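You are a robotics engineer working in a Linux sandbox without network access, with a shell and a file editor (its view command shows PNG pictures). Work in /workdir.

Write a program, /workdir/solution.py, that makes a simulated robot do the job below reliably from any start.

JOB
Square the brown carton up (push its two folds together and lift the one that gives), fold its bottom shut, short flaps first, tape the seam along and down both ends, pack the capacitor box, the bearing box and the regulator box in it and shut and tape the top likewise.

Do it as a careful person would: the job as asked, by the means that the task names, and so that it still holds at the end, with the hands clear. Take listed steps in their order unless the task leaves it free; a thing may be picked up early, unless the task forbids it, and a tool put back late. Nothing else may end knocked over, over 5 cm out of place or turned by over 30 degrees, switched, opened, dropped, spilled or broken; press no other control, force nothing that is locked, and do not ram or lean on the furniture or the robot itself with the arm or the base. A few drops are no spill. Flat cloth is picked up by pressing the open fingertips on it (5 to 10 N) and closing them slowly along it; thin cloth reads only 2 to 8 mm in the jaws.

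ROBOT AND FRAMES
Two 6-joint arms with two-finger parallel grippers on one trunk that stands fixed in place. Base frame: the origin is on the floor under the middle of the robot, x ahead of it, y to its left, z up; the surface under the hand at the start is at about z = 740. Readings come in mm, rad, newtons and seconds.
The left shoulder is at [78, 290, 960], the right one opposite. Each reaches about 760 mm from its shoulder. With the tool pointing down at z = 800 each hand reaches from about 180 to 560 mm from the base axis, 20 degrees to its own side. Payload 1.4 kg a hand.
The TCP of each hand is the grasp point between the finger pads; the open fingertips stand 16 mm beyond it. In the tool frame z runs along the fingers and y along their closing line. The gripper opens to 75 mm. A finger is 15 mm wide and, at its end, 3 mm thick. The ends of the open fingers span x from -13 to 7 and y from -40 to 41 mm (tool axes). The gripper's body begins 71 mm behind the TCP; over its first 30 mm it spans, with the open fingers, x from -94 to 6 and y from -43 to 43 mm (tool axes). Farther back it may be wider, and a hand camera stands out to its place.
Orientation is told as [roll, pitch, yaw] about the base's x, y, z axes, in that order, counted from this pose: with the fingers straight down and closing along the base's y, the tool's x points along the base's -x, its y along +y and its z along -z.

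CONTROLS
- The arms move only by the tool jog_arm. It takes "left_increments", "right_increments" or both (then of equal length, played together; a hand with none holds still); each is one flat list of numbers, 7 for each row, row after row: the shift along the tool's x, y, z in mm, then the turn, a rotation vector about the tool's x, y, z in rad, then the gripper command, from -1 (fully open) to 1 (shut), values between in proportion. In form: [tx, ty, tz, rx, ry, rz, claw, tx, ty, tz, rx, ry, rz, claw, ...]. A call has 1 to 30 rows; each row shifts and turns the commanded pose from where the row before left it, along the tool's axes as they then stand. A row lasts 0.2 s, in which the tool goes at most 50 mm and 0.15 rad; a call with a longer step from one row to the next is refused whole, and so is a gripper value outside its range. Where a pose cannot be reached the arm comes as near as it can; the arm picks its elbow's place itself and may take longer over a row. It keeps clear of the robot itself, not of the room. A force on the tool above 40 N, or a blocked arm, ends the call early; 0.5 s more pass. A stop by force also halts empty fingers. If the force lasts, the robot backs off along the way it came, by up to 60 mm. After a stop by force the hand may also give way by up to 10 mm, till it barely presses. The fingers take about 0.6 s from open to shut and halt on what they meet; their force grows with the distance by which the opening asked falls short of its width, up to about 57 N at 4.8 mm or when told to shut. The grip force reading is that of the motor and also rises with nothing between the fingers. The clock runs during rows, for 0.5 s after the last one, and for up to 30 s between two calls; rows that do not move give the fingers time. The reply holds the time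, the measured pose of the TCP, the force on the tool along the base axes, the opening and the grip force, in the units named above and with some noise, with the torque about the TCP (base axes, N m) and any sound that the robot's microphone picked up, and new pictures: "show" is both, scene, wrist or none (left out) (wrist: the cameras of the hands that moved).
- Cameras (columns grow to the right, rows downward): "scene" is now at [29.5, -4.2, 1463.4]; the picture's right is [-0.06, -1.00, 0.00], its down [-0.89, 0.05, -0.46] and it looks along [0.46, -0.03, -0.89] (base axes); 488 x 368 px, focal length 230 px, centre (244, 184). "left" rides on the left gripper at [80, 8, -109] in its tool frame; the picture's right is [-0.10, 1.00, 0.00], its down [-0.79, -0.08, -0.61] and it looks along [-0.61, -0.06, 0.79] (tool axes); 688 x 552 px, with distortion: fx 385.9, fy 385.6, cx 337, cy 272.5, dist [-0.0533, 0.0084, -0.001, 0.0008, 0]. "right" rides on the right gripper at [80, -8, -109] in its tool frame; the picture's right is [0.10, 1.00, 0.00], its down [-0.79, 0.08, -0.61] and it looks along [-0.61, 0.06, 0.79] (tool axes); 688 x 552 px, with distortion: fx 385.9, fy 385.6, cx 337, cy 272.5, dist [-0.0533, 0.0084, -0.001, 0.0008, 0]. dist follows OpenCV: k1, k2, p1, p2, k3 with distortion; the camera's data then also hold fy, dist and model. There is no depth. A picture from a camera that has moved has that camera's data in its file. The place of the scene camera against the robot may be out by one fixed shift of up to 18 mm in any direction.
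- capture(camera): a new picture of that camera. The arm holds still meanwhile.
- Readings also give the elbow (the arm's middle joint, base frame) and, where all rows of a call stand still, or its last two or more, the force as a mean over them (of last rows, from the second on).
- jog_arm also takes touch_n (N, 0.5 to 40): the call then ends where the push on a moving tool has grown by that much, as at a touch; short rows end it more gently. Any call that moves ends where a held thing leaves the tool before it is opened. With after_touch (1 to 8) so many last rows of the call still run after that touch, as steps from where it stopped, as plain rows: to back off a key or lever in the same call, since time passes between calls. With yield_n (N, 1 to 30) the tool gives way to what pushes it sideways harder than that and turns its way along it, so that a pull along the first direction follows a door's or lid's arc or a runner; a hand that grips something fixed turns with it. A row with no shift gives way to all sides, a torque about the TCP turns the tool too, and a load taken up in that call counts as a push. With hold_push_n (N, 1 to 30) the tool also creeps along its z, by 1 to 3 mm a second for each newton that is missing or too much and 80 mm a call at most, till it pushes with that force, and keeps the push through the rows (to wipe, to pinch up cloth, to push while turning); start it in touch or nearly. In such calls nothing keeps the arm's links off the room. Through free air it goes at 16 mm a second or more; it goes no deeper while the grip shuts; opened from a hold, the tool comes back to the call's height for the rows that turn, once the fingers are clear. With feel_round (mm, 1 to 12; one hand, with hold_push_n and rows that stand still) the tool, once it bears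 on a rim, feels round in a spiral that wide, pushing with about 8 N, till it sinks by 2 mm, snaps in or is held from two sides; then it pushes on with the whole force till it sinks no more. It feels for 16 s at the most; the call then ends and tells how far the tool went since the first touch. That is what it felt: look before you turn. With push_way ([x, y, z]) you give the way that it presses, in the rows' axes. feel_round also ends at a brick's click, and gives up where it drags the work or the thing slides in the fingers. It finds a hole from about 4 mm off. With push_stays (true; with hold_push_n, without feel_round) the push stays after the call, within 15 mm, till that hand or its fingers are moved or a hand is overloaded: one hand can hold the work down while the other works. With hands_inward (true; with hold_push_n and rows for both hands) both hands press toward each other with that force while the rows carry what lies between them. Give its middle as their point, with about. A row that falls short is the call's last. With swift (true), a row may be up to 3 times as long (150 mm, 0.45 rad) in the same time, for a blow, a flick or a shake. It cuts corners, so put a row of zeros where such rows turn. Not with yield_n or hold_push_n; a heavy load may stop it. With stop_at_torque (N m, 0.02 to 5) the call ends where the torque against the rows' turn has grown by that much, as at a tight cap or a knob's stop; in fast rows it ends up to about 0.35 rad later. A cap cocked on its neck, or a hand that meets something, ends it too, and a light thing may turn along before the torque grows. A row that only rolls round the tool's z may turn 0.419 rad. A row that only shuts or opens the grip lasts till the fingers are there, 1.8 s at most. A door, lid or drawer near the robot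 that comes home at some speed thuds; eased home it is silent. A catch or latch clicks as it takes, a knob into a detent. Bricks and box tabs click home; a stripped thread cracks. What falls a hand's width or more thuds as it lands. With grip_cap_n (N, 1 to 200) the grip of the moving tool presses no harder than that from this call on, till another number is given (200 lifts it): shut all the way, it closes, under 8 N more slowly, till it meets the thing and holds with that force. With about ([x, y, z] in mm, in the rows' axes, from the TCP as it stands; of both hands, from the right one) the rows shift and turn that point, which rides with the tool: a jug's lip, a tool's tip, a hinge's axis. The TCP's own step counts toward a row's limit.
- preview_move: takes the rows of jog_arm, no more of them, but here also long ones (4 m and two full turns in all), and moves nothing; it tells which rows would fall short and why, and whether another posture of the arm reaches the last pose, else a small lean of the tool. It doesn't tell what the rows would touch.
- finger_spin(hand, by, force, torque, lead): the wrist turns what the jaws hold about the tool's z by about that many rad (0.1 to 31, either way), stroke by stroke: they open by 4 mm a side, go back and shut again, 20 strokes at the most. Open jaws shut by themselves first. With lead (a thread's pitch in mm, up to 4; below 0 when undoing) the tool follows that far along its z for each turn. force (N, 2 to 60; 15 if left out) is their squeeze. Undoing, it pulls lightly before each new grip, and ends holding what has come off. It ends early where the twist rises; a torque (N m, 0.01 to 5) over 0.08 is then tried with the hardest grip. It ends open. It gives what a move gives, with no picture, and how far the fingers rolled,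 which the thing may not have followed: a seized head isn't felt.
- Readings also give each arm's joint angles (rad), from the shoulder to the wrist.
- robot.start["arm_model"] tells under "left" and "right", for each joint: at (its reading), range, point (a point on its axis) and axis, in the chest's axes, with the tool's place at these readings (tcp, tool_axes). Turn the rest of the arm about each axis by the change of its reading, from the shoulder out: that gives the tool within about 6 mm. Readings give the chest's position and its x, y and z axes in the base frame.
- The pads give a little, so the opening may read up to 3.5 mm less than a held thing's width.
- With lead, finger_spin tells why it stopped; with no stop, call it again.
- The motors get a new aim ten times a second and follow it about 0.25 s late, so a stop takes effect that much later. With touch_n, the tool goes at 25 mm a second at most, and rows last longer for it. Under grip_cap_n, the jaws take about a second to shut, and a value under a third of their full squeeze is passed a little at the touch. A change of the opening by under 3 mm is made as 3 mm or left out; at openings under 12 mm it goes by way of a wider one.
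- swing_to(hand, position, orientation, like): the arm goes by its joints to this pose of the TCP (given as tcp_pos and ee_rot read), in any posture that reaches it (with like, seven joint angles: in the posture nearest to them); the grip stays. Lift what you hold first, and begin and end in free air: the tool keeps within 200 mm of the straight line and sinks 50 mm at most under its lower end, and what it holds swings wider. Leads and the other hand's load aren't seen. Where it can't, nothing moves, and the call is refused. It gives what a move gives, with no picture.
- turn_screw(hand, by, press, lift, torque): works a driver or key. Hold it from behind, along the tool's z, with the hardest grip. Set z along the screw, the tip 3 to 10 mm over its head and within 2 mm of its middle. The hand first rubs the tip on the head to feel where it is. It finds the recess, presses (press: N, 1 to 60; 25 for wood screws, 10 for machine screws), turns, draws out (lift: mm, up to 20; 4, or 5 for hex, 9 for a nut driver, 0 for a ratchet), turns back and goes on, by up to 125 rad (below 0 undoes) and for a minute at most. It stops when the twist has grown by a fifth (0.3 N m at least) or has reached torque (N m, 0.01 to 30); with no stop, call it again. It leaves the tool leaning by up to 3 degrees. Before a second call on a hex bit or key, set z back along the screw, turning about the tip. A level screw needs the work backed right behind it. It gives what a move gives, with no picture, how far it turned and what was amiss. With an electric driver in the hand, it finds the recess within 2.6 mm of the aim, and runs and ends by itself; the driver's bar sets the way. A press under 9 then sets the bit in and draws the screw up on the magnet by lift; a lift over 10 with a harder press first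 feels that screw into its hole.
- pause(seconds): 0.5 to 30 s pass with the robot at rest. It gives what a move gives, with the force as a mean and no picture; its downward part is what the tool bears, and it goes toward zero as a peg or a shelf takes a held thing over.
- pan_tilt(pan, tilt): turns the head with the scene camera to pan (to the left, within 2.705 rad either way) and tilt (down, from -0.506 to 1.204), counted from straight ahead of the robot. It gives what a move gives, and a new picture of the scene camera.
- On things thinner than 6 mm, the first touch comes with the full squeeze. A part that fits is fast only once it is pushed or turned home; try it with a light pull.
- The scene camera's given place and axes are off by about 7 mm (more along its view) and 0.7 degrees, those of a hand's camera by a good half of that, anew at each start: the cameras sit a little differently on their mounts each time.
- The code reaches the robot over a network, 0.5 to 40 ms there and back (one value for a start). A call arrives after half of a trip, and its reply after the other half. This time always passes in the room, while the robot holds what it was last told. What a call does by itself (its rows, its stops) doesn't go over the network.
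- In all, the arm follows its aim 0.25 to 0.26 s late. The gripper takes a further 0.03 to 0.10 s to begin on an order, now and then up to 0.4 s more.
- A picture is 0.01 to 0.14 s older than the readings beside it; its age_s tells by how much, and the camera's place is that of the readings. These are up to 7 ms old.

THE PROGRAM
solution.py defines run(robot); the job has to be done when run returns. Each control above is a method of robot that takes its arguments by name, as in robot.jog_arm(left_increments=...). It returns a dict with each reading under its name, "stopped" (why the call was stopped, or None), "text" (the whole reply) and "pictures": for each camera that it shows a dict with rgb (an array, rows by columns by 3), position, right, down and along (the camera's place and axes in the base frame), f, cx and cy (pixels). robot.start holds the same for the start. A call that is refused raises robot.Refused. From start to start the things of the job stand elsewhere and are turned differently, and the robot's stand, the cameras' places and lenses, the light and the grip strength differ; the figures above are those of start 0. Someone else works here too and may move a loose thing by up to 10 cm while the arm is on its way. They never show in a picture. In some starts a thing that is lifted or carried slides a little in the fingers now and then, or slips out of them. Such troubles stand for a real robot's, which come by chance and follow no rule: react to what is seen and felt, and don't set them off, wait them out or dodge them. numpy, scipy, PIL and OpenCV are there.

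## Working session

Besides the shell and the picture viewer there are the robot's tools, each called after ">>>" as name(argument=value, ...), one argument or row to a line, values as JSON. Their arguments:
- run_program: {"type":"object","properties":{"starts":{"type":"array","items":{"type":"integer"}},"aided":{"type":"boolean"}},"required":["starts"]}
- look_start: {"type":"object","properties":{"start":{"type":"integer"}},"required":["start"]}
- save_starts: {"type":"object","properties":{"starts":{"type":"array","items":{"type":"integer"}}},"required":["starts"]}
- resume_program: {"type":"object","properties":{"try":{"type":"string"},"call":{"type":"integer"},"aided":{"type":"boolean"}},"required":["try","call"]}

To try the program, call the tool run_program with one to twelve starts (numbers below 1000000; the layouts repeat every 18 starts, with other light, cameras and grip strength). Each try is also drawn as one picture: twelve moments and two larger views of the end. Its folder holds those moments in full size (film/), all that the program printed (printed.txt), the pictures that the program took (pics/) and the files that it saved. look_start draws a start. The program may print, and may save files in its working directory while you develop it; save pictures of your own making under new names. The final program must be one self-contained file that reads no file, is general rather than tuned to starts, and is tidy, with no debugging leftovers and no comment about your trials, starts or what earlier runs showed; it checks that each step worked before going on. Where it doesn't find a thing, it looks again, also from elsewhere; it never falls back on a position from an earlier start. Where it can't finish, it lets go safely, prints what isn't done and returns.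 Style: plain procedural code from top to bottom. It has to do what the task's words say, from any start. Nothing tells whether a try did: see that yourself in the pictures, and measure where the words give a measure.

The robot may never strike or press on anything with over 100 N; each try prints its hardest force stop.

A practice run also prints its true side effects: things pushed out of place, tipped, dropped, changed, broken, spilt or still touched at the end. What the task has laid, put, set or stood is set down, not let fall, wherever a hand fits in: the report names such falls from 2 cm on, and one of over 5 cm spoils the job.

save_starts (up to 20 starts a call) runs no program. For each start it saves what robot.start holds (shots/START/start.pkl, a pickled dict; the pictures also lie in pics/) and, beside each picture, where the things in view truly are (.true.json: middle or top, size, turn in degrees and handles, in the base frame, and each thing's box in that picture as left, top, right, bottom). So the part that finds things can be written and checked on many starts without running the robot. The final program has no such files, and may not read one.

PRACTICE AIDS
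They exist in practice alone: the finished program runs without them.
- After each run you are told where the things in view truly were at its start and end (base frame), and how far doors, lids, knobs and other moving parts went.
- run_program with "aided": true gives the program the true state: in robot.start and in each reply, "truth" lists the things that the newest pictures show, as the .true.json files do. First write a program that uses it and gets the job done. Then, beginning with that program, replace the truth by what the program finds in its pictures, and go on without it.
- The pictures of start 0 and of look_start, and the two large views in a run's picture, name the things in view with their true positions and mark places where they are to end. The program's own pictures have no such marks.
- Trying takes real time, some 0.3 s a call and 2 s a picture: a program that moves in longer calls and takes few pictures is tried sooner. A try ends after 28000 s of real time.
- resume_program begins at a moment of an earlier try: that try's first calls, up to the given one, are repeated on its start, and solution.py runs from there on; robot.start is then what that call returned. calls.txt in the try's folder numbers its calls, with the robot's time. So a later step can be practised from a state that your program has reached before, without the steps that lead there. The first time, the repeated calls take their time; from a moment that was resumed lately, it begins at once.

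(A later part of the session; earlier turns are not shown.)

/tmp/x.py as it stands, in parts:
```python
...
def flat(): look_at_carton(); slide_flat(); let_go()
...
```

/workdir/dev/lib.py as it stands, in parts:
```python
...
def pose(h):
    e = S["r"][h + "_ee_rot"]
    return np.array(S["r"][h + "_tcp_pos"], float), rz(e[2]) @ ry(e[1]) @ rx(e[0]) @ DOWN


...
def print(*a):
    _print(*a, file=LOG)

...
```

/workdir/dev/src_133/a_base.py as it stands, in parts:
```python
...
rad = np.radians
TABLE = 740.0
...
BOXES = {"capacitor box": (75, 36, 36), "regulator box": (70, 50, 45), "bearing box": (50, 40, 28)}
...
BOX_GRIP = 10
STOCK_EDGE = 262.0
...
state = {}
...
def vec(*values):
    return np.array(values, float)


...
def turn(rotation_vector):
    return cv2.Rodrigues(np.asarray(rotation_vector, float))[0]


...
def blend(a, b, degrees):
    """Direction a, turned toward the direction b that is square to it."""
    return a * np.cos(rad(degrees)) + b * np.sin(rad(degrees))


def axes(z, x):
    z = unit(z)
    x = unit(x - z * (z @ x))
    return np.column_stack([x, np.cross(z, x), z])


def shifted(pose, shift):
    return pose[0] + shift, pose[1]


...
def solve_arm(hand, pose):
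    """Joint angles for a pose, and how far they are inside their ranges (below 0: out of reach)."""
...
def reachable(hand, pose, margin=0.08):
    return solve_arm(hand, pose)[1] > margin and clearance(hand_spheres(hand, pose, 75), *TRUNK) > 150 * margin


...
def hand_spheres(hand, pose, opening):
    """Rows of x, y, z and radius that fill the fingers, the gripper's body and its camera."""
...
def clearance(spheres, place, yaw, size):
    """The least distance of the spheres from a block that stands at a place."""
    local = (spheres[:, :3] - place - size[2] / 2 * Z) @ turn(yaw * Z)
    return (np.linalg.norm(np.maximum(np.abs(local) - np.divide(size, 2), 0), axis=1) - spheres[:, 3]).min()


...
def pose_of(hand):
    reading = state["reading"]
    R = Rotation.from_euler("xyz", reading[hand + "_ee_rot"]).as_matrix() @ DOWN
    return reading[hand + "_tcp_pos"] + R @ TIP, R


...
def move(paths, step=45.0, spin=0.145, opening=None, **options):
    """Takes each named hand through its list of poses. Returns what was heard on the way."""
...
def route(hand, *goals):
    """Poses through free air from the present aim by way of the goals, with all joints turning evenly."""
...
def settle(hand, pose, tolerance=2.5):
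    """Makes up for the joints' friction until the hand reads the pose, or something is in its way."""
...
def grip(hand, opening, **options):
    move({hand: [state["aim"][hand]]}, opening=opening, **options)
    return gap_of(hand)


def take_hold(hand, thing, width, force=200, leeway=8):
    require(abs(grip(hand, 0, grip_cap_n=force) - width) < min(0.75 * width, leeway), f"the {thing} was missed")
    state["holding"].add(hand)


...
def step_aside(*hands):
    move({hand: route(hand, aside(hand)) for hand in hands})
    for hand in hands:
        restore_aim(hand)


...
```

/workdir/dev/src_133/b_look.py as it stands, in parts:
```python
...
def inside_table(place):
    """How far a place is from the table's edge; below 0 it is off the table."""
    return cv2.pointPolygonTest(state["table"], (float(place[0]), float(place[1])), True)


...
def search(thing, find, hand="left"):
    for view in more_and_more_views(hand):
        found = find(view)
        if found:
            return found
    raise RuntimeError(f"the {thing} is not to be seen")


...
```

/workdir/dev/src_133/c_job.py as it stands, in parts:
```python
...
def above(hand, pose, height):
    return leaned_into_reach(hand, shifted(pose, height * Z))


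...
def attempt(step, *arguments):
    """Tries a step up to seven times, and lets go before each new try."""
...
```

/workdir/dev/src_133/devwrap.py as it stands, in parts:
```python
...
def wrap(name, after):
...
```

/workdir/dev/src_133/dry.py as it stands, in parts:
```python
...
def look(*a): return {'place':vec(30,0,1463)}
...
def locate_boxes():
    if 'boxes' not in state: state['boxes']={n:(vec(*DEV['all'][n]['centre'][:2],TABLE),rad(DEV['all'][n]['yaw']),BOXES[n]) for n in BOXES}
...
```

```bash
cd /workdir; cat src/mk; ls dev | tr '\n' ' '; python3 - <<'E'
import re
s=open('src/a_base.py').read()
for n in ['hand_spheres','blend','axes']:
    m=re.search(r'^def '+n+r'\(.*?(?=^def |^# ---|\Z)',s,re.S|re.M)
    print(m.group(0).rstrip()+'\n')
E
```

```text
#!/bin/bash
# ./mk [count] [run call]...
cd /workdir/src
C=${1:-99}; shift; R=""
while [ -n "$1" ]; do n=${1/./_start}; R="$R('$n',$2),"; shift 2; done
(cat a_base.py b_look.py c_job.py devwrap.py $EXTRA; echo "RESUME=[$R]; COUNT=$C") > ../solution.py
[ -z "$NODRY" ] && python3 dry.py $V
a2.py a3.py b.py coll.py drop.py dry.py e1.py e10.py e11.py e12.py e13.py e14.py e15.py e16.py e17.py e18.py e19.py e2.py e20.py e21.py e22.py e23.py e24.py e25.py e3.py e4.py e5.py e6.py e7.py e8.py e9.py final_125.py final_131.py final_133.py g.py inspect_ends.py kin.py lib.py lib0.py mk probe.py s1.py s2.py s3.py sh2.py sheet.py src_072 src_073 src_077 src_086 src_092 src_095 src_110 src_118 src_119 src_124 src_131 src_133 st.py steps.py t1.py turned.py util.py verify.py # NOTES (dev only)
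def hand_spheres(hand, pose, opening):
    """Rows of x, y, z and radius that fill the fingers, the gripper's body and its camera."""
    y = 8 * SIDE[hand]
    parts = [np.linspace((-44, 0, -182, 31), (-44, 0, -121, 31), 3),
             np.linspace((0, y, -131, 7), (75, y, -131, 7), 7), [(86, y, -133, 17)]]
    parts += [np.linspace((-79, row, -102, 16), (-9, row, -102, 16), 4) for row in (-28, 0, 28)]
    for finger, t in itertools.product((-1, 1), np.linspace(0, 1, 9)):
        r = 2 + 11 * t
        rest = finger * (opening / 2 + r), -2 - 75 * t, r
        parts.append(np.linspace((7 - r - 15 * t, *rest), (r - 13 - 65 * t, *rest), 4))
    spheres = np.vstack(parts)
    return np.c_[pose[0] + spheres[:, :3] @ pose[1].T, spheres[:, 3]]

def blend(a, b, degrees):
    """Direction a, turned toward the direction b that is square to it."""
    return a * np.cos(rad(degrees)) + b * np.sin(rad(degrees))

def axes(z, x):
    z = unit(z)
    x = unit(x - z * (z @ x))
    return np.column_stack([x, np.cross(z, x), z])
```

```bash
cd /workdir/src; ./sub c_job.py <<'E'
def box_grasp(name, like=None):
    """The most upright grasp that is within reach and clear of the other things: pose and span, or None."""
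    place, yaw, size = state["boxes"][name]
===>
def on_end(size):
    return size[2] > 2 * size[1]


def box_grasp(name, like=None):
    """Pose and span of a grasp within reach and clear of other things: upright, or aslant to lay a box flat."""
    place, yaw, size = state["boxes"][name]
    tilts = {tilt: abs(tilt) for tilt in range(-40, 31, 10)} | ({-50: -100} if on_end(size) else {})
=====
itertools.product(range(4), range(-40, 31, 10), (0, -12, 12)):
===>
itertools.product(range(4), tilts, (0, -12, 12)):
=====
            cost = abs(tilt) + 2 * abs(twist)
===>
            cost = tilts[tilt] + 2 * abs(twist)
=====
    state["box in hand"] = name, size, turn(-yaw * Z) @ (pose_of("left")[0] - place), turn(-yaw * Z) @ pose[1]
===>
    tip, R = turn(-yaw * Z) @ (pose_of("left")[0] - place), turn(-yaw * Z) @ pose[1]
    if R[2, 0] > np.sin(rad(45)):
        laying = axes(blend(-Z, X, -40), X)
        size, tip, R = BOXES[name], laying @ R.T @ (tip - size * Z / 2) + BOXES[name] * Z / 2, laying
    state["box in hand"] = name, size, tip, R
=====
    return [name for name, (place, _, _) in sorted(state["boxes"].items(), key=lambda item: -item[1][0][1])
            if place[1] < STOCK_EDGE - leeway or np.hypot(place[0] - 60, place[1] - 300) > 470 + leeway]
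===>
    return [name for name, ((x, y, _), _, size) in sorted(state["boxes"].items(), key=lambda item: -item[1][0][1])
            if y < STOCK_EDGE - leeway or np.hypot(x - 60, y - 300) > 470 + leeway or on_end(size)]
=====
    """Moves the boxes to the left of the work, where they can be taken from straight above."""
===>
    """Lays the boxes flat to the left of the work, where they can be taken from straight above."""
E
cat devwrap.py | head -120; python3 --version; sed -n 50,66p ../runs/133_start184/calls.txt
```

```text
import sys, pickle, time, os, traceback
np.set_printoptions(precision=1, suppress=True, linewidth=200)
DEV = {"n": 0, "truth": {}, "all": {}, "dry": False, "theta": np.pi / 2}
LOG = open("log.txt", "a", buffering=1) if "/runs/" in os.getcwd() else None


def log(*a):
    print(*a, file=LOG)


def take_truth(r):
    if "truth" in r:
        DEV["truth"] = {t["name"].replace("brown carton ", ""): t for t in r["truth"]}
        DEV["all"].update(DEV["truth"])


_ask = ask
def ask(control, **kw):
    r = _ask(control, **kw)
    DEV["n"] += 1
    take_truth(r)
    std = ('tcp_pos', 'ee_rot', '_ft_', 'finger_', 'joint angles', 'elbow', 'chest', 'head', 'time', 'joints allow', 'pictures', 'stops so far', 'mean force')
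    extra = [l for l in r["text"].split("\n") if not any(s in l.split(':')[0] for s in std) and l != 'heard: rip']
    if extra and control == "jog_arm":
        log("  ##", DEV["n"], extra)
    if not DEV["dry"]:
        for c, p in (r.get("pictures") or {}).items():
            cv2.imwrite(f"c{DEV['n']:04d}_{c}.png", p["rgb"][:, :, ::-1])
        dump(control, {c: {k: v for k, v in p.items() if k != 'rgb'} for c, p in (r.get("pictures") or {}).items()})
    return r


def dump(kind, extra):
    keep = {k: v for k, v in state.items() if k != "robot" and (kind == "step" or k not in ("clutter", "bare table"))}
    with open("states.pkl", "ab") as f:
        pickle.dump((DEV["n"], kind, keep, DEV, extra), f)


def true_walls(theta):
    d = vec(np.cos(theta), 0, np.sin(theta)); n = vec(np.sin(theta), 0, -np.cos(theta))
    return {"front": (-75 * d, X, -Z, 110, 50.3), "back": (75 * d, X, Z, 110, 50.3), "left": (-110 * X, d, -n, 75, 46.8), "right": (110 * X, d, n, 75, 46.8)}


def true_carton(T=None):
    T = T or DEV["truth"]
    for k in ("left wall", "right wall", "back wall"):
        if k in T:
            DEV["theta"] = rad(T[k]["now"] if k != "back wall" else 180 - T[k]["now"])
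    th = DEV["theta"]
    A, B = [], []
    for k, (m, a, n, hl, hh) in true_walls(th).items():
        t = T.get("brown carton" if k == "front" else k + " wall")
        if t:
            A.append(m + 1.75 * n); B.append(t["centre"])
            if "axis" in t:
                A.append(m + 1.75 * n - 100 * Y); B.append(vec(*t["centre"]) + 100 * vec(*t["axis"]))
        for e, s in (("top", 1), ("bottom", -1)):
            t = T.get(f"{k} {e} flap")
            if t:
                p = m + 1.75 * n + s * hh * Y
                A.append(p); B.append(t["pivot"])
                A.append(p + 100 * np.cross(s * Y, -n)); B.append(vec(*t["pivot"]) + 100 * vec(*t["axis"]))
                A.append(p + 38.4 * (s * Y * np.cos(rad(t["now"])) - n * np.sin(rad(t["now"])))); B.append(t["centre"])
    if len(A) < 3:
        return None
    A, B = np.array(A), np.array(B, float)
    R = Rotation.align_vectors(B - B.mean(0), A - A.mean(0))[0].as_matrix()
    return B.mean(0) - R @ A.mean(0), R, th


def true_state(T=None):
    cc = true_carton(T)
    if cc is None:
        return {}
    c, C, th = cc
    if C[2, 2] > .7:
        c = c + C @ true_walls(th)["front"][0]
    elif C[2, 2] < -.7:
        c = c + C @ true_walls(th)["back"][0]; th = np.pi - th
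    elif C[2, 1] > .7:
        th = np.pi - th
    return dict(at=vec(*c[:2], TABLE), yaw=np.arctan2(C[1, 0], C[0, 0]), skew=th)


def true_gun():
    t = DEV["truth"].get("red tape gun")
    if not t or DEV["dry"]:
        return None
    p, R = pose_of("right"); G = R @ GUN_GRASP[1].T
    a, b = unit(G @ vec(93.5, 17, 0)), unit(vec(*t["centre"]) - t["handles"][0])
    return vec(*t["centre"]), turn(np.cross(a, b)) @ G


def wrap(name, after):
    f = globals()[name]
    def g(*a, **k):
        r = f(*a, **k)
        if not DEV["dry"] and DEV["truth"]:
            try: after(r, *a, **k)
            except Exception as e: log("  (log failed)", name, repr(e))
        return r
    globals()[name] = g


def _carton(r, view, *st, **k):
    T = true_state()
    if not r or not T: return log("  v carton", DEV["n"], r and "no truth")
    e = np.r_[(r["at"] - T["at"])[:2], np.degrees([r["yaw"] - T["yaw"], r["skew"] - T["skew"]])]
    if np.hypot(*e[:2]) > 12 or abs(e[2]) > 3.5 or abs(e[3]) > 8: log("  v carton", DEV["n"], e.round())


def _box(r, view, name, floor=0):
    t = DEV["truth"].get(name)
    if not r: return log("  v", name, DEV["n"], "unseen")
    if t:
        e = np.r_[(r[0] - t["centre"])[:2], np.degrees(wrapped(r[1] - rad(t["yaw"]), np.pi))]
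        DEV["was"] = vec(*t["centre"])
        if np.hypot(*e[:2]) > 14 or abs(e[2]) > 9 or tuple(r[2]) != BOXES[name]: log("  v", name, DEV["n"], "f%.0f" % view["f"], e.round(), r[2])
Python 3.13.15
50 63.6 s swing_to
51 64.5 s jog_arm
52 65.5 s jog_arm
53 66.6 s jog_arm
54 68.8 s jog_arm
55 69.5 s swing_to
56 69.6 s capture
57 73.0 s jog_arm
58 73.1 s capture
59 74.7 s jog_arm
60 75.5 s jog_arm
61 75.5 s capture
62 78.2 s jog_arm
63 79.2 s jog_arm
64 81.6 s jog_arm
65 82.5 s jog_arm
66 83.5 s jog_arm
```

```bash
cd /workdir/src; sed -n '120,400p' devwrap.py | grep -n "def run" ; awk '/^_run|^def run|^_begin|^def note/{p=1} p' devwrap.py | head -90; cat ../dev/drop.py
```

```text
46:def run(robot):
def note(*a):
    if not DEV["dry"] and a and str(a[0])[:2] in ("F ", "sp") and a[0] != "spread":
        return
    if DEV["dry"]:
        return
    T = DEV["truth"]; cc = true_carton(); more = []
    if cc:
        c, C, th = cc
        brief = a and a[0] in ("roll", "offset", "tape")
        more = ["| w=%.0f" % np.degrees(th), " ".join(sorted("".join(w[0] for w in k.split()[1::-1]) + f"={t['now']:.0f}" for k, t in T.items() if "flap" in k and abs(t['now']) > 1.5 and not (C[2, 1] > .7 and 'bottom' in k and abs(t['now'] - 90) < 3))),
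                c.round(), "yaw %.0f" % np.degrees(np.arctan2(C[1, 0], C[0, 0]))]
        if abs(C[2]).max() < .9995:
            more += ["tilt", np.degrees(np.arcsin(C[2].clip(-1, 1))).round()]
        for k in BOXES:
            if k in T and np.linalg.norm(T[k]["centre"] - c) < 100 and DEV["step"][:4] in ("pack", "fold", "retu") and a and a[0][0] != "F":
                more += [k[:3], (C.T @ (T[k]["centre"] - c)).round(), "%.0f/%.0f" % (np.degrees(wrapped(rad(T[k]["yaw"]) - np.arctan2(C[1, 0], C[0, 0]), np.pi)), T[k].get("tilt", 0))]
        if brief:
            more = [c[:2].round()]
        if a and a[0] in ("roll", "sighted"):
            B = np.array([C[:, 0], np.cross(Z, C[:, 0]), Z]); top = c + 52 * Z; g = true_gun()
            p, R = pose_of("right"); G = R @ state["gun in hand"][1].T
            more += ["roller", (B @ (p + G @ (ROLLER - state["gun in hand"][0]) - top)).round(), "lean %.0f" % np.degrees(np.arctan2(G[:, 0] @ B[0], -G[2, 0]))]
            if g:
                more += ["true", (B @ (g[0] + g[1] @ ROLLER - top)).round()]
    if a and a[0] == "held" and T:
        more = [(T[a[1]]["centre"] - DEV["was"]).round()]
    if a and a[0] == "gun held" and T:
        g = true_gun(); more = [(g[1].T @ (pose_of("right")[0] - g[0]) - GUN_GRASP[0]).round()]
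    log(" ", DEV["n"], *[round(x, 2) if isinstance(x, float) else x for x in a], *more)


def run(robot):
    begin(robot)
    take_truth(robot.start)
    first = 0
    if RESUME:
        found = []
        for folder, call in RESUME:
            with open(f"/workdir/runs/{folder}/states.pkl", "rb") as f:
                while True:
                    n, kind, s, d, extra = pickle.load(f)
                    if n > call:
                        found.append(best)
                        break
                    if kind == "step":
                        base, name = s, extra
                    best = (abs(s["reading"]["time"] - robot.start["time"]), dict(base, **s), d, name)
        _, s, d, extra = min(found, key=lambda x: x[0])
        state.update(s); DEV.update(d, dry=DEV["dry"])
        first = [st[0] for st in STEPS].index(extra)
    t0 = time.time()
    try:
        for i in range(first, min(len(STEPS), first + COUNT) + 1):
            name = STEPS[i][0] if i < len(STEPS) else "end"
            DEV["step"] = name
            if not DEV["dry"]:
                dump("step", name)
            note("==", name, "t=%.0f real=%.0f" % (state["reading"]["time"], time.time() - t0))
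            if i < min(len(STEPS), first + COUNT):
                attempt(*STEPS[i][1:])
    except Exception:
        log(" < ".join(f"{f.name}:{f.lineno}" for f in traceback.extract_tb(sys.exc_info()[2])[:0:-1]), repr(sys.exc_info()[1]))
        note("failed")
def gun_truth():
    t=DEV['all']['red tape gun']; return [t['centre'],t['yaw'],t['tilt'],'' if 'red tape gun' in DEV['truth'] else 'old']
for _n in ('draw_nearer','shift_gun','roll_gun_over'):
    wrap(_n,lambda r,*a,_n=_n: log('   ',DEV['n'],_n[:5],state['gun'][1][2].round(1),*gun_truth()))
def drops():
    rng=np.random.default_rng(int(abs(DEV['all']['red tape gun']['centre'][0])))
    try:
      for i in range(N_DROPS):
        attempt(bring_gun,GUN_REST)
        global gun_rising
        full=gun_rising; k=rng.integers(8,14)
        gun_rising=lambda pose: (full(pose)+[gun_waiting(90),gun_waiting(150)])[:k]
        attempt(take_gun); gun_rising=full
        grip('right',75); ask('pause',seconds=1); del state['gun in hand']; let_go(); look('scene')
        log(DEV['n'],'dropped at',k,*gun_truth())
      attempt(return_gun)
    except RuntimeError as e: raise ValueError(e)
def flat(): look_at_carton(); slide_flat(); let_go()
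STEPS=[STEPS[0],('drops',drops)]; N_DROPS=5
```

```bash
cd /workdir/src; cat > ../dev/onend.py <<'E'
def cap_truth():
    t=DEV['all']['capacitor box']; return [t['centre'],t['yaw'],t.get('tilt')]
def stand_on_end(rng):
    name='capacitor box'; locate_boxes(); place,yaw,size=state['boxes'][name]
    opts=[]
    for q in (0,1):
        along=turn((yaw+q*np.pi)*Z)@X; R=axes(blend(-Z,along,-40),along); pose=place+14*Z+15*along,R
        opts.append((solve_arm('left',pose)[1],q,pose))
    m,q,pose=max(opts,key=lambda o:o[0]); log('  margin',round(m,2))
    move({'left':route('left',above('left',pose,100))+[above('left',pose,45),pose]},opening=70); settle('left',pose,4)
    take_hold('left',name,36,BOX_GRIP,leeway=14); move({'left':[above('left',pose,130)]})
    for _ in range(300):
        p=vec(rng.uniform(300,540),rng.uniform(150,400),TABLE); along=turn(rng.uniform(0,6.28)*Z)@X
        pose=p+52*Z+4*along,axes(blend(-Z,along,50),along)
        if inside_table(p)>40 and reachable('left',pose,.12) and min(np.linalg.norm(p-b[0]) for k,b in state['boxes'].items() if k!=name)>70 and np.linalg.norm(p-state['carton']['at'])>260 and min(clearance(hand_spheres('left',pose,70),*b) for k,b in state['boxes'].items() if k!=name)>8: break
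    move({'left':route('left',above('left',pose,90))+[shifted(pose,25*Z),shifted(pose,10*Z),pose]}); grip('left',70,grip_cap_n=200)
    move({'left':[above('left',pose,90)]}); step_aside('left'); state['maybe fallen'].add(name)
    log(DEV['n'],'stood',*cap_truth())
def trial():
    rng=np.random.default_rng(int(abs(DEV['all']['capacitor box']['centre'][0])))
    try:
        for i in range(3):
            stand_on_end(rng); attempt(clear_work_place); log(DEV['n'],'cleared',*cap_truth())
    except RuntimeError as e: raise ValueError(e)
wrap('take_box',lambda r,*a: log('   took',DEV['n'],a[0][:3],state['box in hand'][1],state['box in hand'][2].round()))
_rb=release_box
def release_box(s):
    if state['box in hand'][0][0]=='c': log('   before release',DEV['n'],*cap_truth()); look('scene')
    _rb(s)
STEPS=STEPS[:2]+[('trial',trial)]
E
EXTRA=../dev/onend.py NODRY=1 ./mk
```

```text
(no output)
```

>>> run_program(
  starts=[184,1,2,3,5,6],
  aided=true,
)

```text
start 184: the program ran to its end; ended at 76 s after 55 calls; force stops 0; side effects: capacitor box was let fall 4 cm into its place; picture: runs/134_start184/film.png
truly, at the start (base frame, mm): brown carton middle [440.0, -175.0, 742.0], turned -90.0 degrees; capacitor box middle [302.0, -25.0, 758.0], turned -4.0 degrees; brown carton inside top [395.0, -175.0, 818.0], turned -90.0 degrees; bearing box middle [430.0, 42.0, 754.0], turned 141.0 degrees; regulator box middle [361.0, 126.0, 762.0], turned -96.0 degrees; brown carton front bottom flap middle [351.0, -175.0, 742.0], turned to 0.0 degrees (shut 90.0, open 0.0); brown carton left bottom flap middle [355.0, -140.0, 748.0], turned to 0.0 degrees (shut 90.0, open 0.0); brown carton back bottom flap middle [351.0, -325.0, 751.0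], turned to 0.0 degrees (shut 90.0, open 0.0); brown carton left wall middle [440.0, -140.0, 748.0], turned to 2.0 degrees (shut 90.0, open 0.0); brown carton back wall middle [440.0, -325.0, 751.0], turned to 178.0 degrees (shut 90.0, open 0.0); brown carton left top flap middle [525.0, -140.0, 748.0], turned to 0.0 degrees (shut 90.0, open 0.0); brown carton front top flap middle [529.0, -175.0, 742.0], turned to 0.0 degrees (shut 90.0, open 0.0); brown carton back top flap middle [529.0, -325.0, 751.0], turned to 0.0 degrees (shut 90.0, open 0.0)
truly, at the end (base frame, mm): brown carton middle [440.0, -175.0, 742.0], turned -90.0 degrees; capacitor box middle [464.0, 278.0, 758.0], turned -1.0 degrees; brown carton inside top [395.0, -175.0, 818.0], turned -90.0 degrees; bearing box middle [400.0, 339.0, 754.0], turned -176.0 degrees; regulator box middle [310.0, 276.0, 762.0], turned 3.0 degrees; brown carton back bottom flap middle [351.0, -325.0, 751.0], turned to 0.0 degrees (shut 90.0, open 0.0); red tape gun middle [454.0, -616.0, 769.0], turned 10.0 degrees; brown carton left wall middle [440.0, -140.0, 748.0], turned to 2.0 degrees (shut 90.0, open 0.0); brown carton back wall middle [440.0, -325.0, 751.0], turned to 178.0 degrees (shut 90.0, open 0.0); brown carton left top flap middle [525.0, -140.0, 748.0], turned to 0.0 degrees (shut 90.0, open 0.0); brown carton left bottom flap middle [355.0, -140.0, 748.0], turned to 0.0 degrees (shut 90.0, open 0.0); brown carton front top flap middle [529.0, -175.0, 742.0], turned to 0.0 degrees (shut 90.0, open 0.0); brown carton front bottom flap middle [351.0, -175.0, 742.0], turned to 0.0 degrees (shut 90.0, open 0.0); brown carton back top flap middle [529.0, -325.0, 751.0], turned to 0.0 degrees (shut 90.0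, open 0.0)
truly, parts that move: brown carton front bottom flap turns from 90 (shut) to 0 (open) degrees: 0 at the start, 0 to 0 on the way, 0 at the end; brown carton left bottom flap turns from 90 (shut) to 0 (open) degrees: 0 at the start, 0 to 0 on the way, 0 at the end; brown carton back bottom flap turns from 90 (shut) to 0 (open) degrees: 0 at the start, 0 to 0 on the way, 0 at the end; brown carton left wall turns from 90 (shut) to 0 (open) degrees: 2 at the start, 2 to 2 on the way, 2 at the end; brown carton back wall turns from 90 (shut) to 0 (open) degrees: 178 at the start, 178 to 178 on the way, 178 at the end; brown carton left top flap turns from 90 (shut) to 0 (open) degrees: 0 at the start, 0 to 0 on the way, 0 at the end; brown carton front top flap turns from 90 (shut) to 0 (open) degrees: 0 at the start, 0 to 0 on the way, 0 at the end; brown carton back top flap turns from 90 (shut) to 0 (open) degrees: 0 at the start, 0 to 0 on the way, 0 at the end

start 1: the program ran to its end; ended at 155 s after 103 calls; force stops 0; side effects: none; picture: runs/134_start1/film.png
truly, at the start (base frame, mm): brown carton middle [445.0, -152.0, 742.0], turned -88.0 degrees; capacitor box middle [353.0, 257.0, 758.0], turned 151.0 degrees; brown carton inside top [401.0, -153.0, 818.0], turned -88.0 degrees; bearing box middle [486.0, 185.0, 754.0], turned -122.0 degrees; regulator box middle [378.0, 42.0, 762.0], turned 155.0 degrees; brown carton left bottom flap middle [359.0, -119.0, 748.0], turned to 0.0 degrees (shut 90.0, open 0.0); brown carton front bottom flap middle [356.0, -155.0, 742.0], turned to 0.0 degrees (shut 90.0, open 0.0); brown carton back bottom flap middle [361.0, -304.0, 751.0], turned to 0.0 degrees (shut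 90.0, open 0.0); brown carton left wall middle [444.0, -116.0, 748.0], turned to 2.0 degrees (shut 90.0, open 0.0); brown carton back wall middle [450.0, -301.0, 751.0], turned to 178.0 degrees (shut 90.0, open 0.0); brown carton left top flap middle [529.0, -114.0, 748.0], turned to 0.0 degrees (shut 90.0, open 0.0); brown carton front top flap middle [534.0, -149.0, 742.0], turned to 0.0 degrees (shut 90.0, open 0.0); brown carton back top flap middle [539.0, -298.0, 751.0], turned to 0.0 degrees (shut 90.0, open 0.0); red tape gun middle [467.0, -522.0, 769.0], turned 9.0 degrees
truly, at the end (base frame, mm): capacitor box middle [351.0, 285.0, 758.0], turned -177.0 degrees; brown carton inside top [401.0, -153.0, 818.0], turned -88.0 degrees; bearing box middle [284.0, 346.0, 754.0], turned 180.0 degrees; regulator box middle [372.0, 405.0, 762.0], turned 178.0 degrees; brown carton right bottom flap middle [367.0, -339.0, 744.0], turned to -0.0 degrees (shut 90.0, open 0.0); brown carton back bottom flap middle [361.0, -304.0, 751.0], turned to 0.0 degrees (shut 90.0, open 0.0); red tape gun middle [467.0, -522.0, 769.0], turned 9.0 degrees; brown carton back wall middle [450.0, -301.0, 751.0], turned to 178.0 degrees (shut 90.0, open 0.0)
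truly, parts that move: brown carton left bottom flap turns from 90 (shut) to 0 (open) degrees: 0 at the start, 0 to 0 on the way, 0 at the end; brown carton front bottom flap turns from 90 (shut) to 0 (open) degrees: 0 at the start, 0 to 0 on the way, 0 at the end; brown carton back bottom flap turns from 90 (shut) to 0 (open) degrees: 0 at the start, 0 to 0 on the way, 0 at the end; brown carton left wall turns from 90 (shut) to 0 (open) degrees: 2 at the start, 2 to 2 on the way, 2 at the end; brown carton back wall turns from 90 (shut) to 0 (open) degrees: 178 at the start, 178 to 178 on the way, 178 at the end; brown carton left top flap turns from 90 (shut) to 0 (open) degrees: 0 at the start, 0 to 0 on the way, 0 at the end; brown carton front top flap turns from 90 (shut) to 0 (open) degrees: 0 at the start, 0 to 0 on the way, 0 at the end; brown carton back top flap turns from 90 (shut) to 0 (open) degrees: 0 at the start, 0 to 0 on the way, 0 at the end

start 2: the program ran to its end; ended at 70 s after 51 calls; force stops 0; side effects: pk capacitor is still touched; picture: runs/134_start2/film.png
truly, at the start (base frame, mm): brown carton middle [472.0, -201.0, 742.0], turned -88.0 degrees; capacitor box middle [511.0, -22.0, 758.0], turned 82.0 degrees; brown carton inside top [428.0, -202.0, 818.0], turned -88.0 degrees; bearing box middle [266.0, 55.0, 754.0], turned 83.0 degrees; regulator box middle [365.0, -45.0, 762.0], turned -175.0 degrees; brown carton front bottom flap middle [384.0, -203.0, 742.0], turned to 0.0 degrees (shut 90.0, open 0.0); brown carton left bottom flap middle [386.0, -168.0, 748.0], turned to 0.0 degrees (shut 90.0, open 0.0); brown carton back bottom flap middle [388.0, -353.0, 751.0], turned to 0.0 degrees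 (shut 90.0, open 0.0); brown carton left wall middle [471.0, -166.0, 748.0], turned to 2.0 degrees (shut 90.0, open 0.0); brown carton back wall middle [476.0, -351.0, 751.0], turned to 178.0 degrees (shut 90.0, open 0.0); brown carton left top flap middle [556.0, -163.0, 748.0], turned to 0.0 degrees (shut 90.0, open 0.0); brown carton front top flap middle [561.0, -198.0, 742.0], turned to 0.0 degrees (shut 90.0, open 0.0); brown carton back top flap middle [565.0, -348.0, 751.0], turned to 0.0 degrees (shut 90.0, open 0.0)
truly, at the end (base frame, mm): brown carton middle [472.0, -201.0, 742.0], turned -88.0 degrees; capacitor box middle [386.0, 381.0, 758.0], turned -5.0 degrees; brown carton inside top [428.0, -202.0, 818.0], turned -88.0 degrees; bearing box middle [284.0, 283.0, 754.0], turned 177.0 degrees; regulator box middle [429.0, 285.0, 762.0], turned 177.0 degrees; red tape gun middle [414.0, -621.0, 769.0], turned 24.0 degrees; brown carton back bottom flap middle [388.0, -353.0, 751.0], turned to 0.0 degrees (shut 90.0, open 0.0); brown carton back wall middle [476.0, -351.0, 751.0], turned to 178.0 degrees (shut 90.0, open 0.0)
truly, parts that move: brown carton front bottom flap turns from 90 (shut) to 0 (open) degrees: 0 at the start, 0 to 0 on the way, 0 at the end; brown carton left bottom flap turns from 90 (shut) to 0 (open) degrees: 0 at the start, 0 to 0 on the way, 0 at the end; brown carton back bottom flap turns from 90 (shut) to 0 (open) degrees: 0 at the start, 0 to 0 on the way, 0 at the end; brown carton left wall turns from 90 (shut) to 0 (open) degrees: 2 at the start, 2 to 2 on the way, 2 at the end; brown carton back wall turns from 90 (shut) to 0 (open) degrees: 178 at the start, 178 to 178 on the way, 178 at the end; brown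 carton left top flap turns from 90 (shut) to 0 (open) degrees: 0 at the start, 0 to 0 on the way, 0 at the end; brown carton front top flap turns from 90 (shut) to 0 (open) degrees: 0 at the start, 0 to 0 on the way, 0 at the end; brown carton back top flap turns from 90 (shut) to 0 (open) degrees: 0 at the start, 0 to 0 on the way, 0 at the end

start 3: the program ran to its end; ended at 143 s after 96 calls; force stops 0; side effects: capacitor box was let fall 4 cm into its place; picture: runs/134_start3/film.png
truly, at the start (base frame, mm): capacitor box middle [516.0, -5.0, 758.0], turned 11.0 degrees; brown carton inside top [482.0, -195.0, 818.0], turned -103.0 degrees; bearing box middle [303.0, -87.0, 754.0], turned 14.0 degrees; regulator box middle [454.0, 195.0, 762.0], turned -26.0 degrees; brown carton back bottom flap middle [405.0, -331.0, 751.0], turned to 0.0 degrees (shut 90.0, open 0.0); brown carton front bottom flap middle [439.0, -185.0, 742.0], turned to 0.0 degrees (shut 90.0, open 0.0); brown carton left bottom flap middle [451.0, -152.0, 748.0], turned to 0.0 degrees (shut 90.0, open 0.0); brown carton right bottom flap middle [400.0, -366.0, 744.0], turned to -0.0 degrees (shut 90.0, open 0.0); brown carton back wall middle [491.0, -351.0, 751.0], turned to 178.0 degrees (shut 90.0, open 0.0); brown carton left wall middle [533.0, -171.0, 748.0], turned to 2.0 degrees (shut 90.0, open 0.0); brown carton back top flap middle [578.0, -372.0, 751.0], turned to 0.0 degrees (shut 90.0, open 0.0); brown carton front top flap middle [612.0, -226.0, 742.0], turned to 0.0 degrees (shut 90.0, open 0.0); brown carton left top flap middle [616.0, -191.0, 748.0], turned to 0.0 degrees (shut 90.0, open 0.0)
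truly, at the end (base frame, mm): capacitor box middle [362.0, 360.0, 758.0], turned 0.0 degrees; brown carton inside top [482.0, -195.0, 818.0], turned -103.0 degrees; bearing box middle [466.0, 285.0, 754.0], turned 3.0 degrees; regulator box middle [308.0, 279.0, 762.0], turned 1.0 degrees; brown carton right bottom flap middle [400.0, -366.0, 744.0], turned to -0.0 degrees (shut 90.0, open 0.0); brown carton back bottom flap middle [405.0, -331.0, 751.0], turned to 0.0 degrees (shut 90.0, open 0.0); red tape gun middle [472.0, -609.0, 769.0], turned -7.0 degrees; brown carton right wall middle [483.0, -386.0, 744.0], turned to 2.0 degrees (shut 90.0, open 0.0); brown carton back wall middle [491.0, -351.0, 751.0], turned to 178.0 degrees (shut 90.0, open 0.0)
truly, parts that move: brown carton back bottom flap turns from 90 (shut) to 0 (open) degrees: 0 at the start, 0 to 0 on the way, 0 at the end; brown carton front bottom flap turns from 90 (shut) to 0 (open) degrees: 0 at the start, 0 to 0 on the way, 0 at the end; brown carton left bottom flap turns from 90 (shut) to 0 (open) degrees: 0 at the start, 0 to 0 on the way, 0 at the end; brown carton right bottom flap turns from 90 (shut) to 0 (open) degrees: -0 at the start, -0 to -0 on the way, -0 at the end; brown carton back wall turns from 90 (shut) to 0 (open) degrees: 178 at the start, 178 to 178 on the way, 178 at the end; brown carton left wall turns from 90 (shut) to 0 (open) degrees: 2 at the start, 2 to 2 on the way, 2 at the end; brown carton back top flap turns from 90 (shut) to 0 (open) degrees: 0 at the start, 0 to 0 on the way, 0 at the end; brown carton front top flap turns from 90 (shut) to 0 (open) degrees: 0 at the start, 0 to 0 on the way, 0 at the end

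start 5: the program ran to its end; ended at 72 s after 59 calls; force stops 0; side effects: none; picture: runs/134_start5/film.png
truly, at the start (base frame, mm): brown carton middle [459.0, -12.0, 742.0], turned -102.0 degrees; capacitor box middle [323.0, 314.0, 758.0], turned -18.0 degrees; brown carton inside top [415.0, -3.0, 818.0], turned -102.0 degrees; bearing box middle [310.0, 151.0, 754.0], turned 96.0 degrees; regulator box middle [514.0, 247.0, 762.0], turned 131.0 degrees; brown carton back bottom flap middle [342.0, -141.0, 751.0], turned to 0.0 degrees (shut 90.0, open 0.0); brown carton front bottom flap middle [372.0, 5.0, 742.0], turned to 0.0 degrees (shut 90.0, open 0.0); brown carton left bottom flap middle [383.0, 39.0, 748.0], turned to 0.0 degrees (shut 90.0, open 0.0); brown carton back wall middle [429.0, -159.0, 751.0], turned to 178.0 degrees (shut 90.0, open 0.0); brown carton left wall middle [466.0, 22.0, 748.0], turned to 2.0 degrees (shut 90.0, open 0.0); brown carton back top flap middle [516.0, -177.0, 751.0], turned to 0.0 degrees (shut 90.0, open 0.0); brown carton front top flap middle [546.0, -30.0, 742.0], turned to 0.0 degrees (shut 90.0, open 0.0); brown carton left top flap middle [549.0, 5.0, 748.0], turned to 0.0 degrees (shut 90.0, open 0.0)
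truly, at the end (base frame, mm): brown carton middle [459.0, -12.0, 742.0], turned -102.0 degrees; capacitor box middle [323.0, 314.0, 758.0], turned -18.0 degrees; brown carton inside top [415.0, -3.0, 818.0], turned -102.0 degrees; bearing box middle [419.0, 280.0, 754.0], turned -178.0 degrees; brown carton left bottom flap middle [383.0, 39.0, 748.0], turned to 0.0 degrees (shut 90.0, open 0.0); brown carton front bottom flap middle [372.0, 5.0, 742.0], turned to 0.0 degrees (shut 90.0, open 0.0); brown carton left wall middle [466.0, 22.0, 748.0], turned to 2.0 degrees (shut 90.0, open 0.0); red tape gun middle [511.0, -462.0, 769.0], turned 13.0 degrees; brown carton left top flap middle [549.0, 5.0, 748.0], turned to 0.0 degrees (shut 90.0, open 0.0)
truly, parts that move: brown carton back bottom flap turns from 90 (shut) to 0 (open) degrees: 0 at the start, 0 to 0 on the way, 0 at the end; brown carton front bottom flap turns from 90 (shut) to 0 (open) degrees: 0 at the start, 0 to 0 on the way, 0 at the end; brown carton left bottom flap turns from 90 (shut) to 0 (open) degrees: 0 at the start, 0 to 0 on the way, 0 at the end; brown carton back wall turns from 90 (shut) to 0 (open) degrees: 178 at the start, 178 to 178 on the way, 178 at the end; brown carton left wall turns from 90 (shut) to 0 (open) degrees: 2 at the start, 2 to 2 on the way, 2 at the end; brown carton back top flap turns from 90 (shut) to 0 (open) degrees: 0 at the start, 0 to 0 on the way, 0 at the end; brown carton front top flap turns from 90 (shut) to 0 (open) degrees: 0 at the start, 0 to 0 on the way, 0 at the end; brown carton left top flap turns from 90 (shut) to 0 (open) degrees: 0 at the start, 0 to 0 on the way, 0 at the end

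start 6: the program ran to its end; ended at 98 s after 82 calls; force stops 0; side effects: none; picture: runs/134_start6/film.png
truly, at the start (base frame, mm): brown carton middle [375.0, -150.0, 742.0], turned -81.0 degrees; capacitor box middle [348.0, 160.0, 758.0], turned -73.0 degrees; brown carton inside top [331.0, -157.0, 818.0], turned -81.0 degrees; bearing box middle [414.0, 45.0, 754.0], turned 22.0 degrees; regulator box middle [502.0, 148.0, 762.0], turned 177.0 degrees; brown carton left bottom flap middle [285.0, -129.0, 748.0], turned to 0.0 degrees (shut 90.0, open 0.0); brown carton front bottom flap middle [287.0, -164.0, 742.0], turned to 0.0 degrees (shut 90.0, open 0.0); brown carton left wall middle [369.0, -115.0, 748.0], turned to 2.0 degrees (shut 90.0, open 0.0); brown carton back bottom flap middle [311.0, -312.0, 751.0], turned to 0.0 degrees (shut 90.0, open 0.0); brown carton left top flap middle [453.0, -101.0, 748.0], turned to 0.0 degrees (shut 90.0, open 0.0); brown carton back wall middle [399.0, -298.0, 751.0], turned to 178.0 degrees (shut 90.0, open 0.0); brown carton front top flap middle [463.0, -135.0, 742.0], turned to 0.0 degrees (shut 90.0, open 0.0); brown carton back top flap middle [487.0, -283.0, 751.0], turned to 0.0 degrees (shut 90.0, open 0.0)
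truly, at the end (base frame, mm): brown carton middle [375.0, -150.0, 742.0], turned -81.0 degrees; capacitor box middle [310.0, 281.0, 758.0], turned -5.0 degrees; brown carton inside top [331.0, -157.0, 818.0], turned -81.0 degrees; bearing box middle [409.0, 322.0, 754.0], turned -6.0 degrees; regulator box middle [306.0, 395.0, 762.0], turned 160.0 degrees; brown carton back bottom flap middle [311.0, -312.0, 751.0], turned to 0.0 degrees (shut 90.0, open 0.0); brown carton back wall middle [399.0, -298.0, 751.0], turned to 178.0 degrees (shut 90.0, open 0.0); brown carton left wall middle [369.0, -115.0, 748.0], turned to 2.0 degrees (shut 90.0, open 0.0); brown carton left bottom flap middle [285.0, -129.0, 748.0], turned to 0.0 degrees (shut 90.0, open 0.0); brown carton left top flap middle [453.0, -101.0, 748.0], turned to 0.0 degrees (shut 90.0, open 0.0); red tape gun middle [537.0, -582.0, 769.0], turned 17.0 degrees; brown carton back top flap middle [487.0, -283.0, 751.0], turned to 0.0 degrees (shut 90.0, open 0.0)
truly, parts that move: brown carton left bottom flap turns from 90 (shut) to 0 (open) degrees: 0 at the start, 0 to 0 on the way, 0 at the end; brown carton front bottom flap turns from 90 (shut) to 0 (open) degrees: 0 at the start, 0 to 0 on the way, 0 at the end; brown carton left wall turns from 90 (shut) to 0 (open) degrees: 2 at the start, 2 to 2 on the way, 2 at the end; brown carton back bottom flap turns from 90 (shut) to 0 (open) degrees: 0 at the start, 0 to 0 on the way, 0 at the end; brown carton left top flap turns from 90 (shut) to 0 (open) degrees: 0 at the start, 0 to 0 on the way, 0 at the end; brown carton back wall turns from 90 (shut) to 0 (open) degrees: 178 at the start, 178 to 178 on the way, 178 at the end; brown carton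 front top flap turns from 90 (shut) to 0 (open) degrees: 0 at the start, 0 to 0 on the way, 0 at the end; brown carton back top flap turns from 90 (shut) to 0 (open) degrees: 0 at the start, 0 to 0 on the way, 0 at the end
```

```bash
cd /workdir; for f in runs/134_*/log.txt; do echo $f; awk '/== trial/{p=1} p' $f | grep -v "again\|held" | cut -c1-170; done
```

```text
runs/134_start1/log.txt
  37 == trial t=45 real=34 | w=2  [ 448. -226.  746.] yaw -88
  margin 0.23
45 stood [492.0, 155.0, 777.0] 173.0 90
  v capacitor box 46 f437 [ 2.  5. -2.] (36, 36, 75)
  v capacitor box 48 f386 [  4.  -4. -88.] (36, 36, 75)
  v capacitor box 51 f386 [  4.   2. -87.] (36, 36, 75)
   took 53 cap (75, 36, 36) [18. -1. 12.]
   before release 54 [351.0, 285.0, 769.0] -177.0 4
59 cleared [351.0, 285.0, 758.0] -177.0 0
  margin 0.16
67 stood [335.0, 276.0, 777.0] 22.0 90
  v capacitor box 68 f437 [ 1. 10. 86.] (36, 36, 75)
  v capacitor box 70 f386 [-9.  6. 87.] (36, 36, 75)
  v capacitor box 72 f386 [-7.  6. 88.] (36, 36, 75)
   took 74 cap (75, 36, 36) [21. -0. 14.]
   before release 75 [360.0, 283.0, 766.0] 180.0 3
80 cleared [360.0, 283.0, 758.0] -180.0 0
  margin 0.2
89 stood [367.0, 206.0, 777.0] -170.0 90
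  v capacitor box 90 f437 [ -2.   6. -83.] (36, 36, 75)
  v capacitor box 92 f386 [  5.  -3. -82.] (36, 36, 75)
  v capacitor box 95 f386 [  3.   1. -82.] (36, 36, 75)
   took 97 cap (75, 36, 36) [17. -1. 13.]
   before release 98 [352.0, 285.0, 769.0] -177.0 3
103 cleared [351.0, 285.0, 758.0] -177.0 0
  103 == end t=155 real=105 | w=2  [ 448. -226.  747.] yaw -88
runs/134_start184/log.txt
  48 == trial t=61 real=44 | w=2  [ 440. -250.  747.] yaw -90
  margin 0.74
  55 failed | w=2  [ 440. -250.  746.] yaw -90
runs/134_start2/log.txt
  48 == trial t=61 real=44 | w=2  [ 474. -276.  746.] yaw -88
  v capacitor box 49 f398 [-2. 16.  1.] (75, 36, 36)
  v bearing box 49 f398 [-1. 14.  1.] (50, 40, 28)
  margin 0.29
trial:2013 < attempt:1777 ValueError(RuntimeError('the capacitor box was missed'))
  51 failed | w=2  [ 474. -276.  746.] yaw -88
runs/134_start3/log.txt
  48 == trial t=59 real=44 | w=2  [ 508. -278.  746.] yaw -103
  margin 0.33
56 stood [517.0, 341.0, 777.0] 21.0 90
  v capacitor box 57 f448 [ 6.  5. 85.] (36, 36, 75)
  v capacitor box 59 f386 [-4. -1. 85.] (36, 36, 75)
  v capacitor box 61 f386 [-5. -3. -4.] (36, 36, 75)
   took 63 cap (75, 36, 36) [21. -0. 12.]
   before release 64 [392.0, 352.0, 759.0] 1.0 1
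69 cleared [393.0, 352.0, 758.0] 1.0 0
  margin 0.37
77 stood [394.0, 170.0, 777.0] 36.0 90
  v capacitor box 78 f448 [ 3.  1. 46.] (36, 36, 75)
  v capacitor box 80 f386 [ 4. -2. 38.] (36, 36, 75)
  v capacitor box 82 f386 [  3.  -4. -53.] (36, 36, 75)
   took 84 cap (75, 36, 36) [22.  1. 13.]
   before release 85 [389.0, 352.0, 759.0] 0.0 1
90 cleared [389.0, 352.0, 758.0] 0.0 0
  margin 0.36
  96 failed | w=2  [ 509. -279.  746.] yaw -103
runs/134_start5/log.txt
  57 == trial t=69 real=44 | w=2  [444. -86. 746.] yaw -102
  margin 0.11
  ## 59 ["left hand out of reach, approached as far as the arm can: row 9 (row 9: the arm would meet the robot's body; short by 14.0 mm and 0.122 rad)"]
trial:2013 < attempt:1777 ValueError(RuntimeError('a move fell short'))
  59 failed | w=2  [444. -86. 746.] yaw -101
runs/134_start6/log.txt
  80 == trial t=95 real=62 | w=2  [ 387. -224.  747.] yaw -81
  margin 0.0
  ## 82 ["left hand out of reach, approached as far as the arm can: row 10 (row 10: the arm would meet the robot's body; short by 3.0 mm and 0.035 rad)"]
trial:2013 < attempt:1777 ValueError(RuntimeError('a move fell short'))
  82 failed | w=2  [ 387. -224.  746.] yaw -81
```

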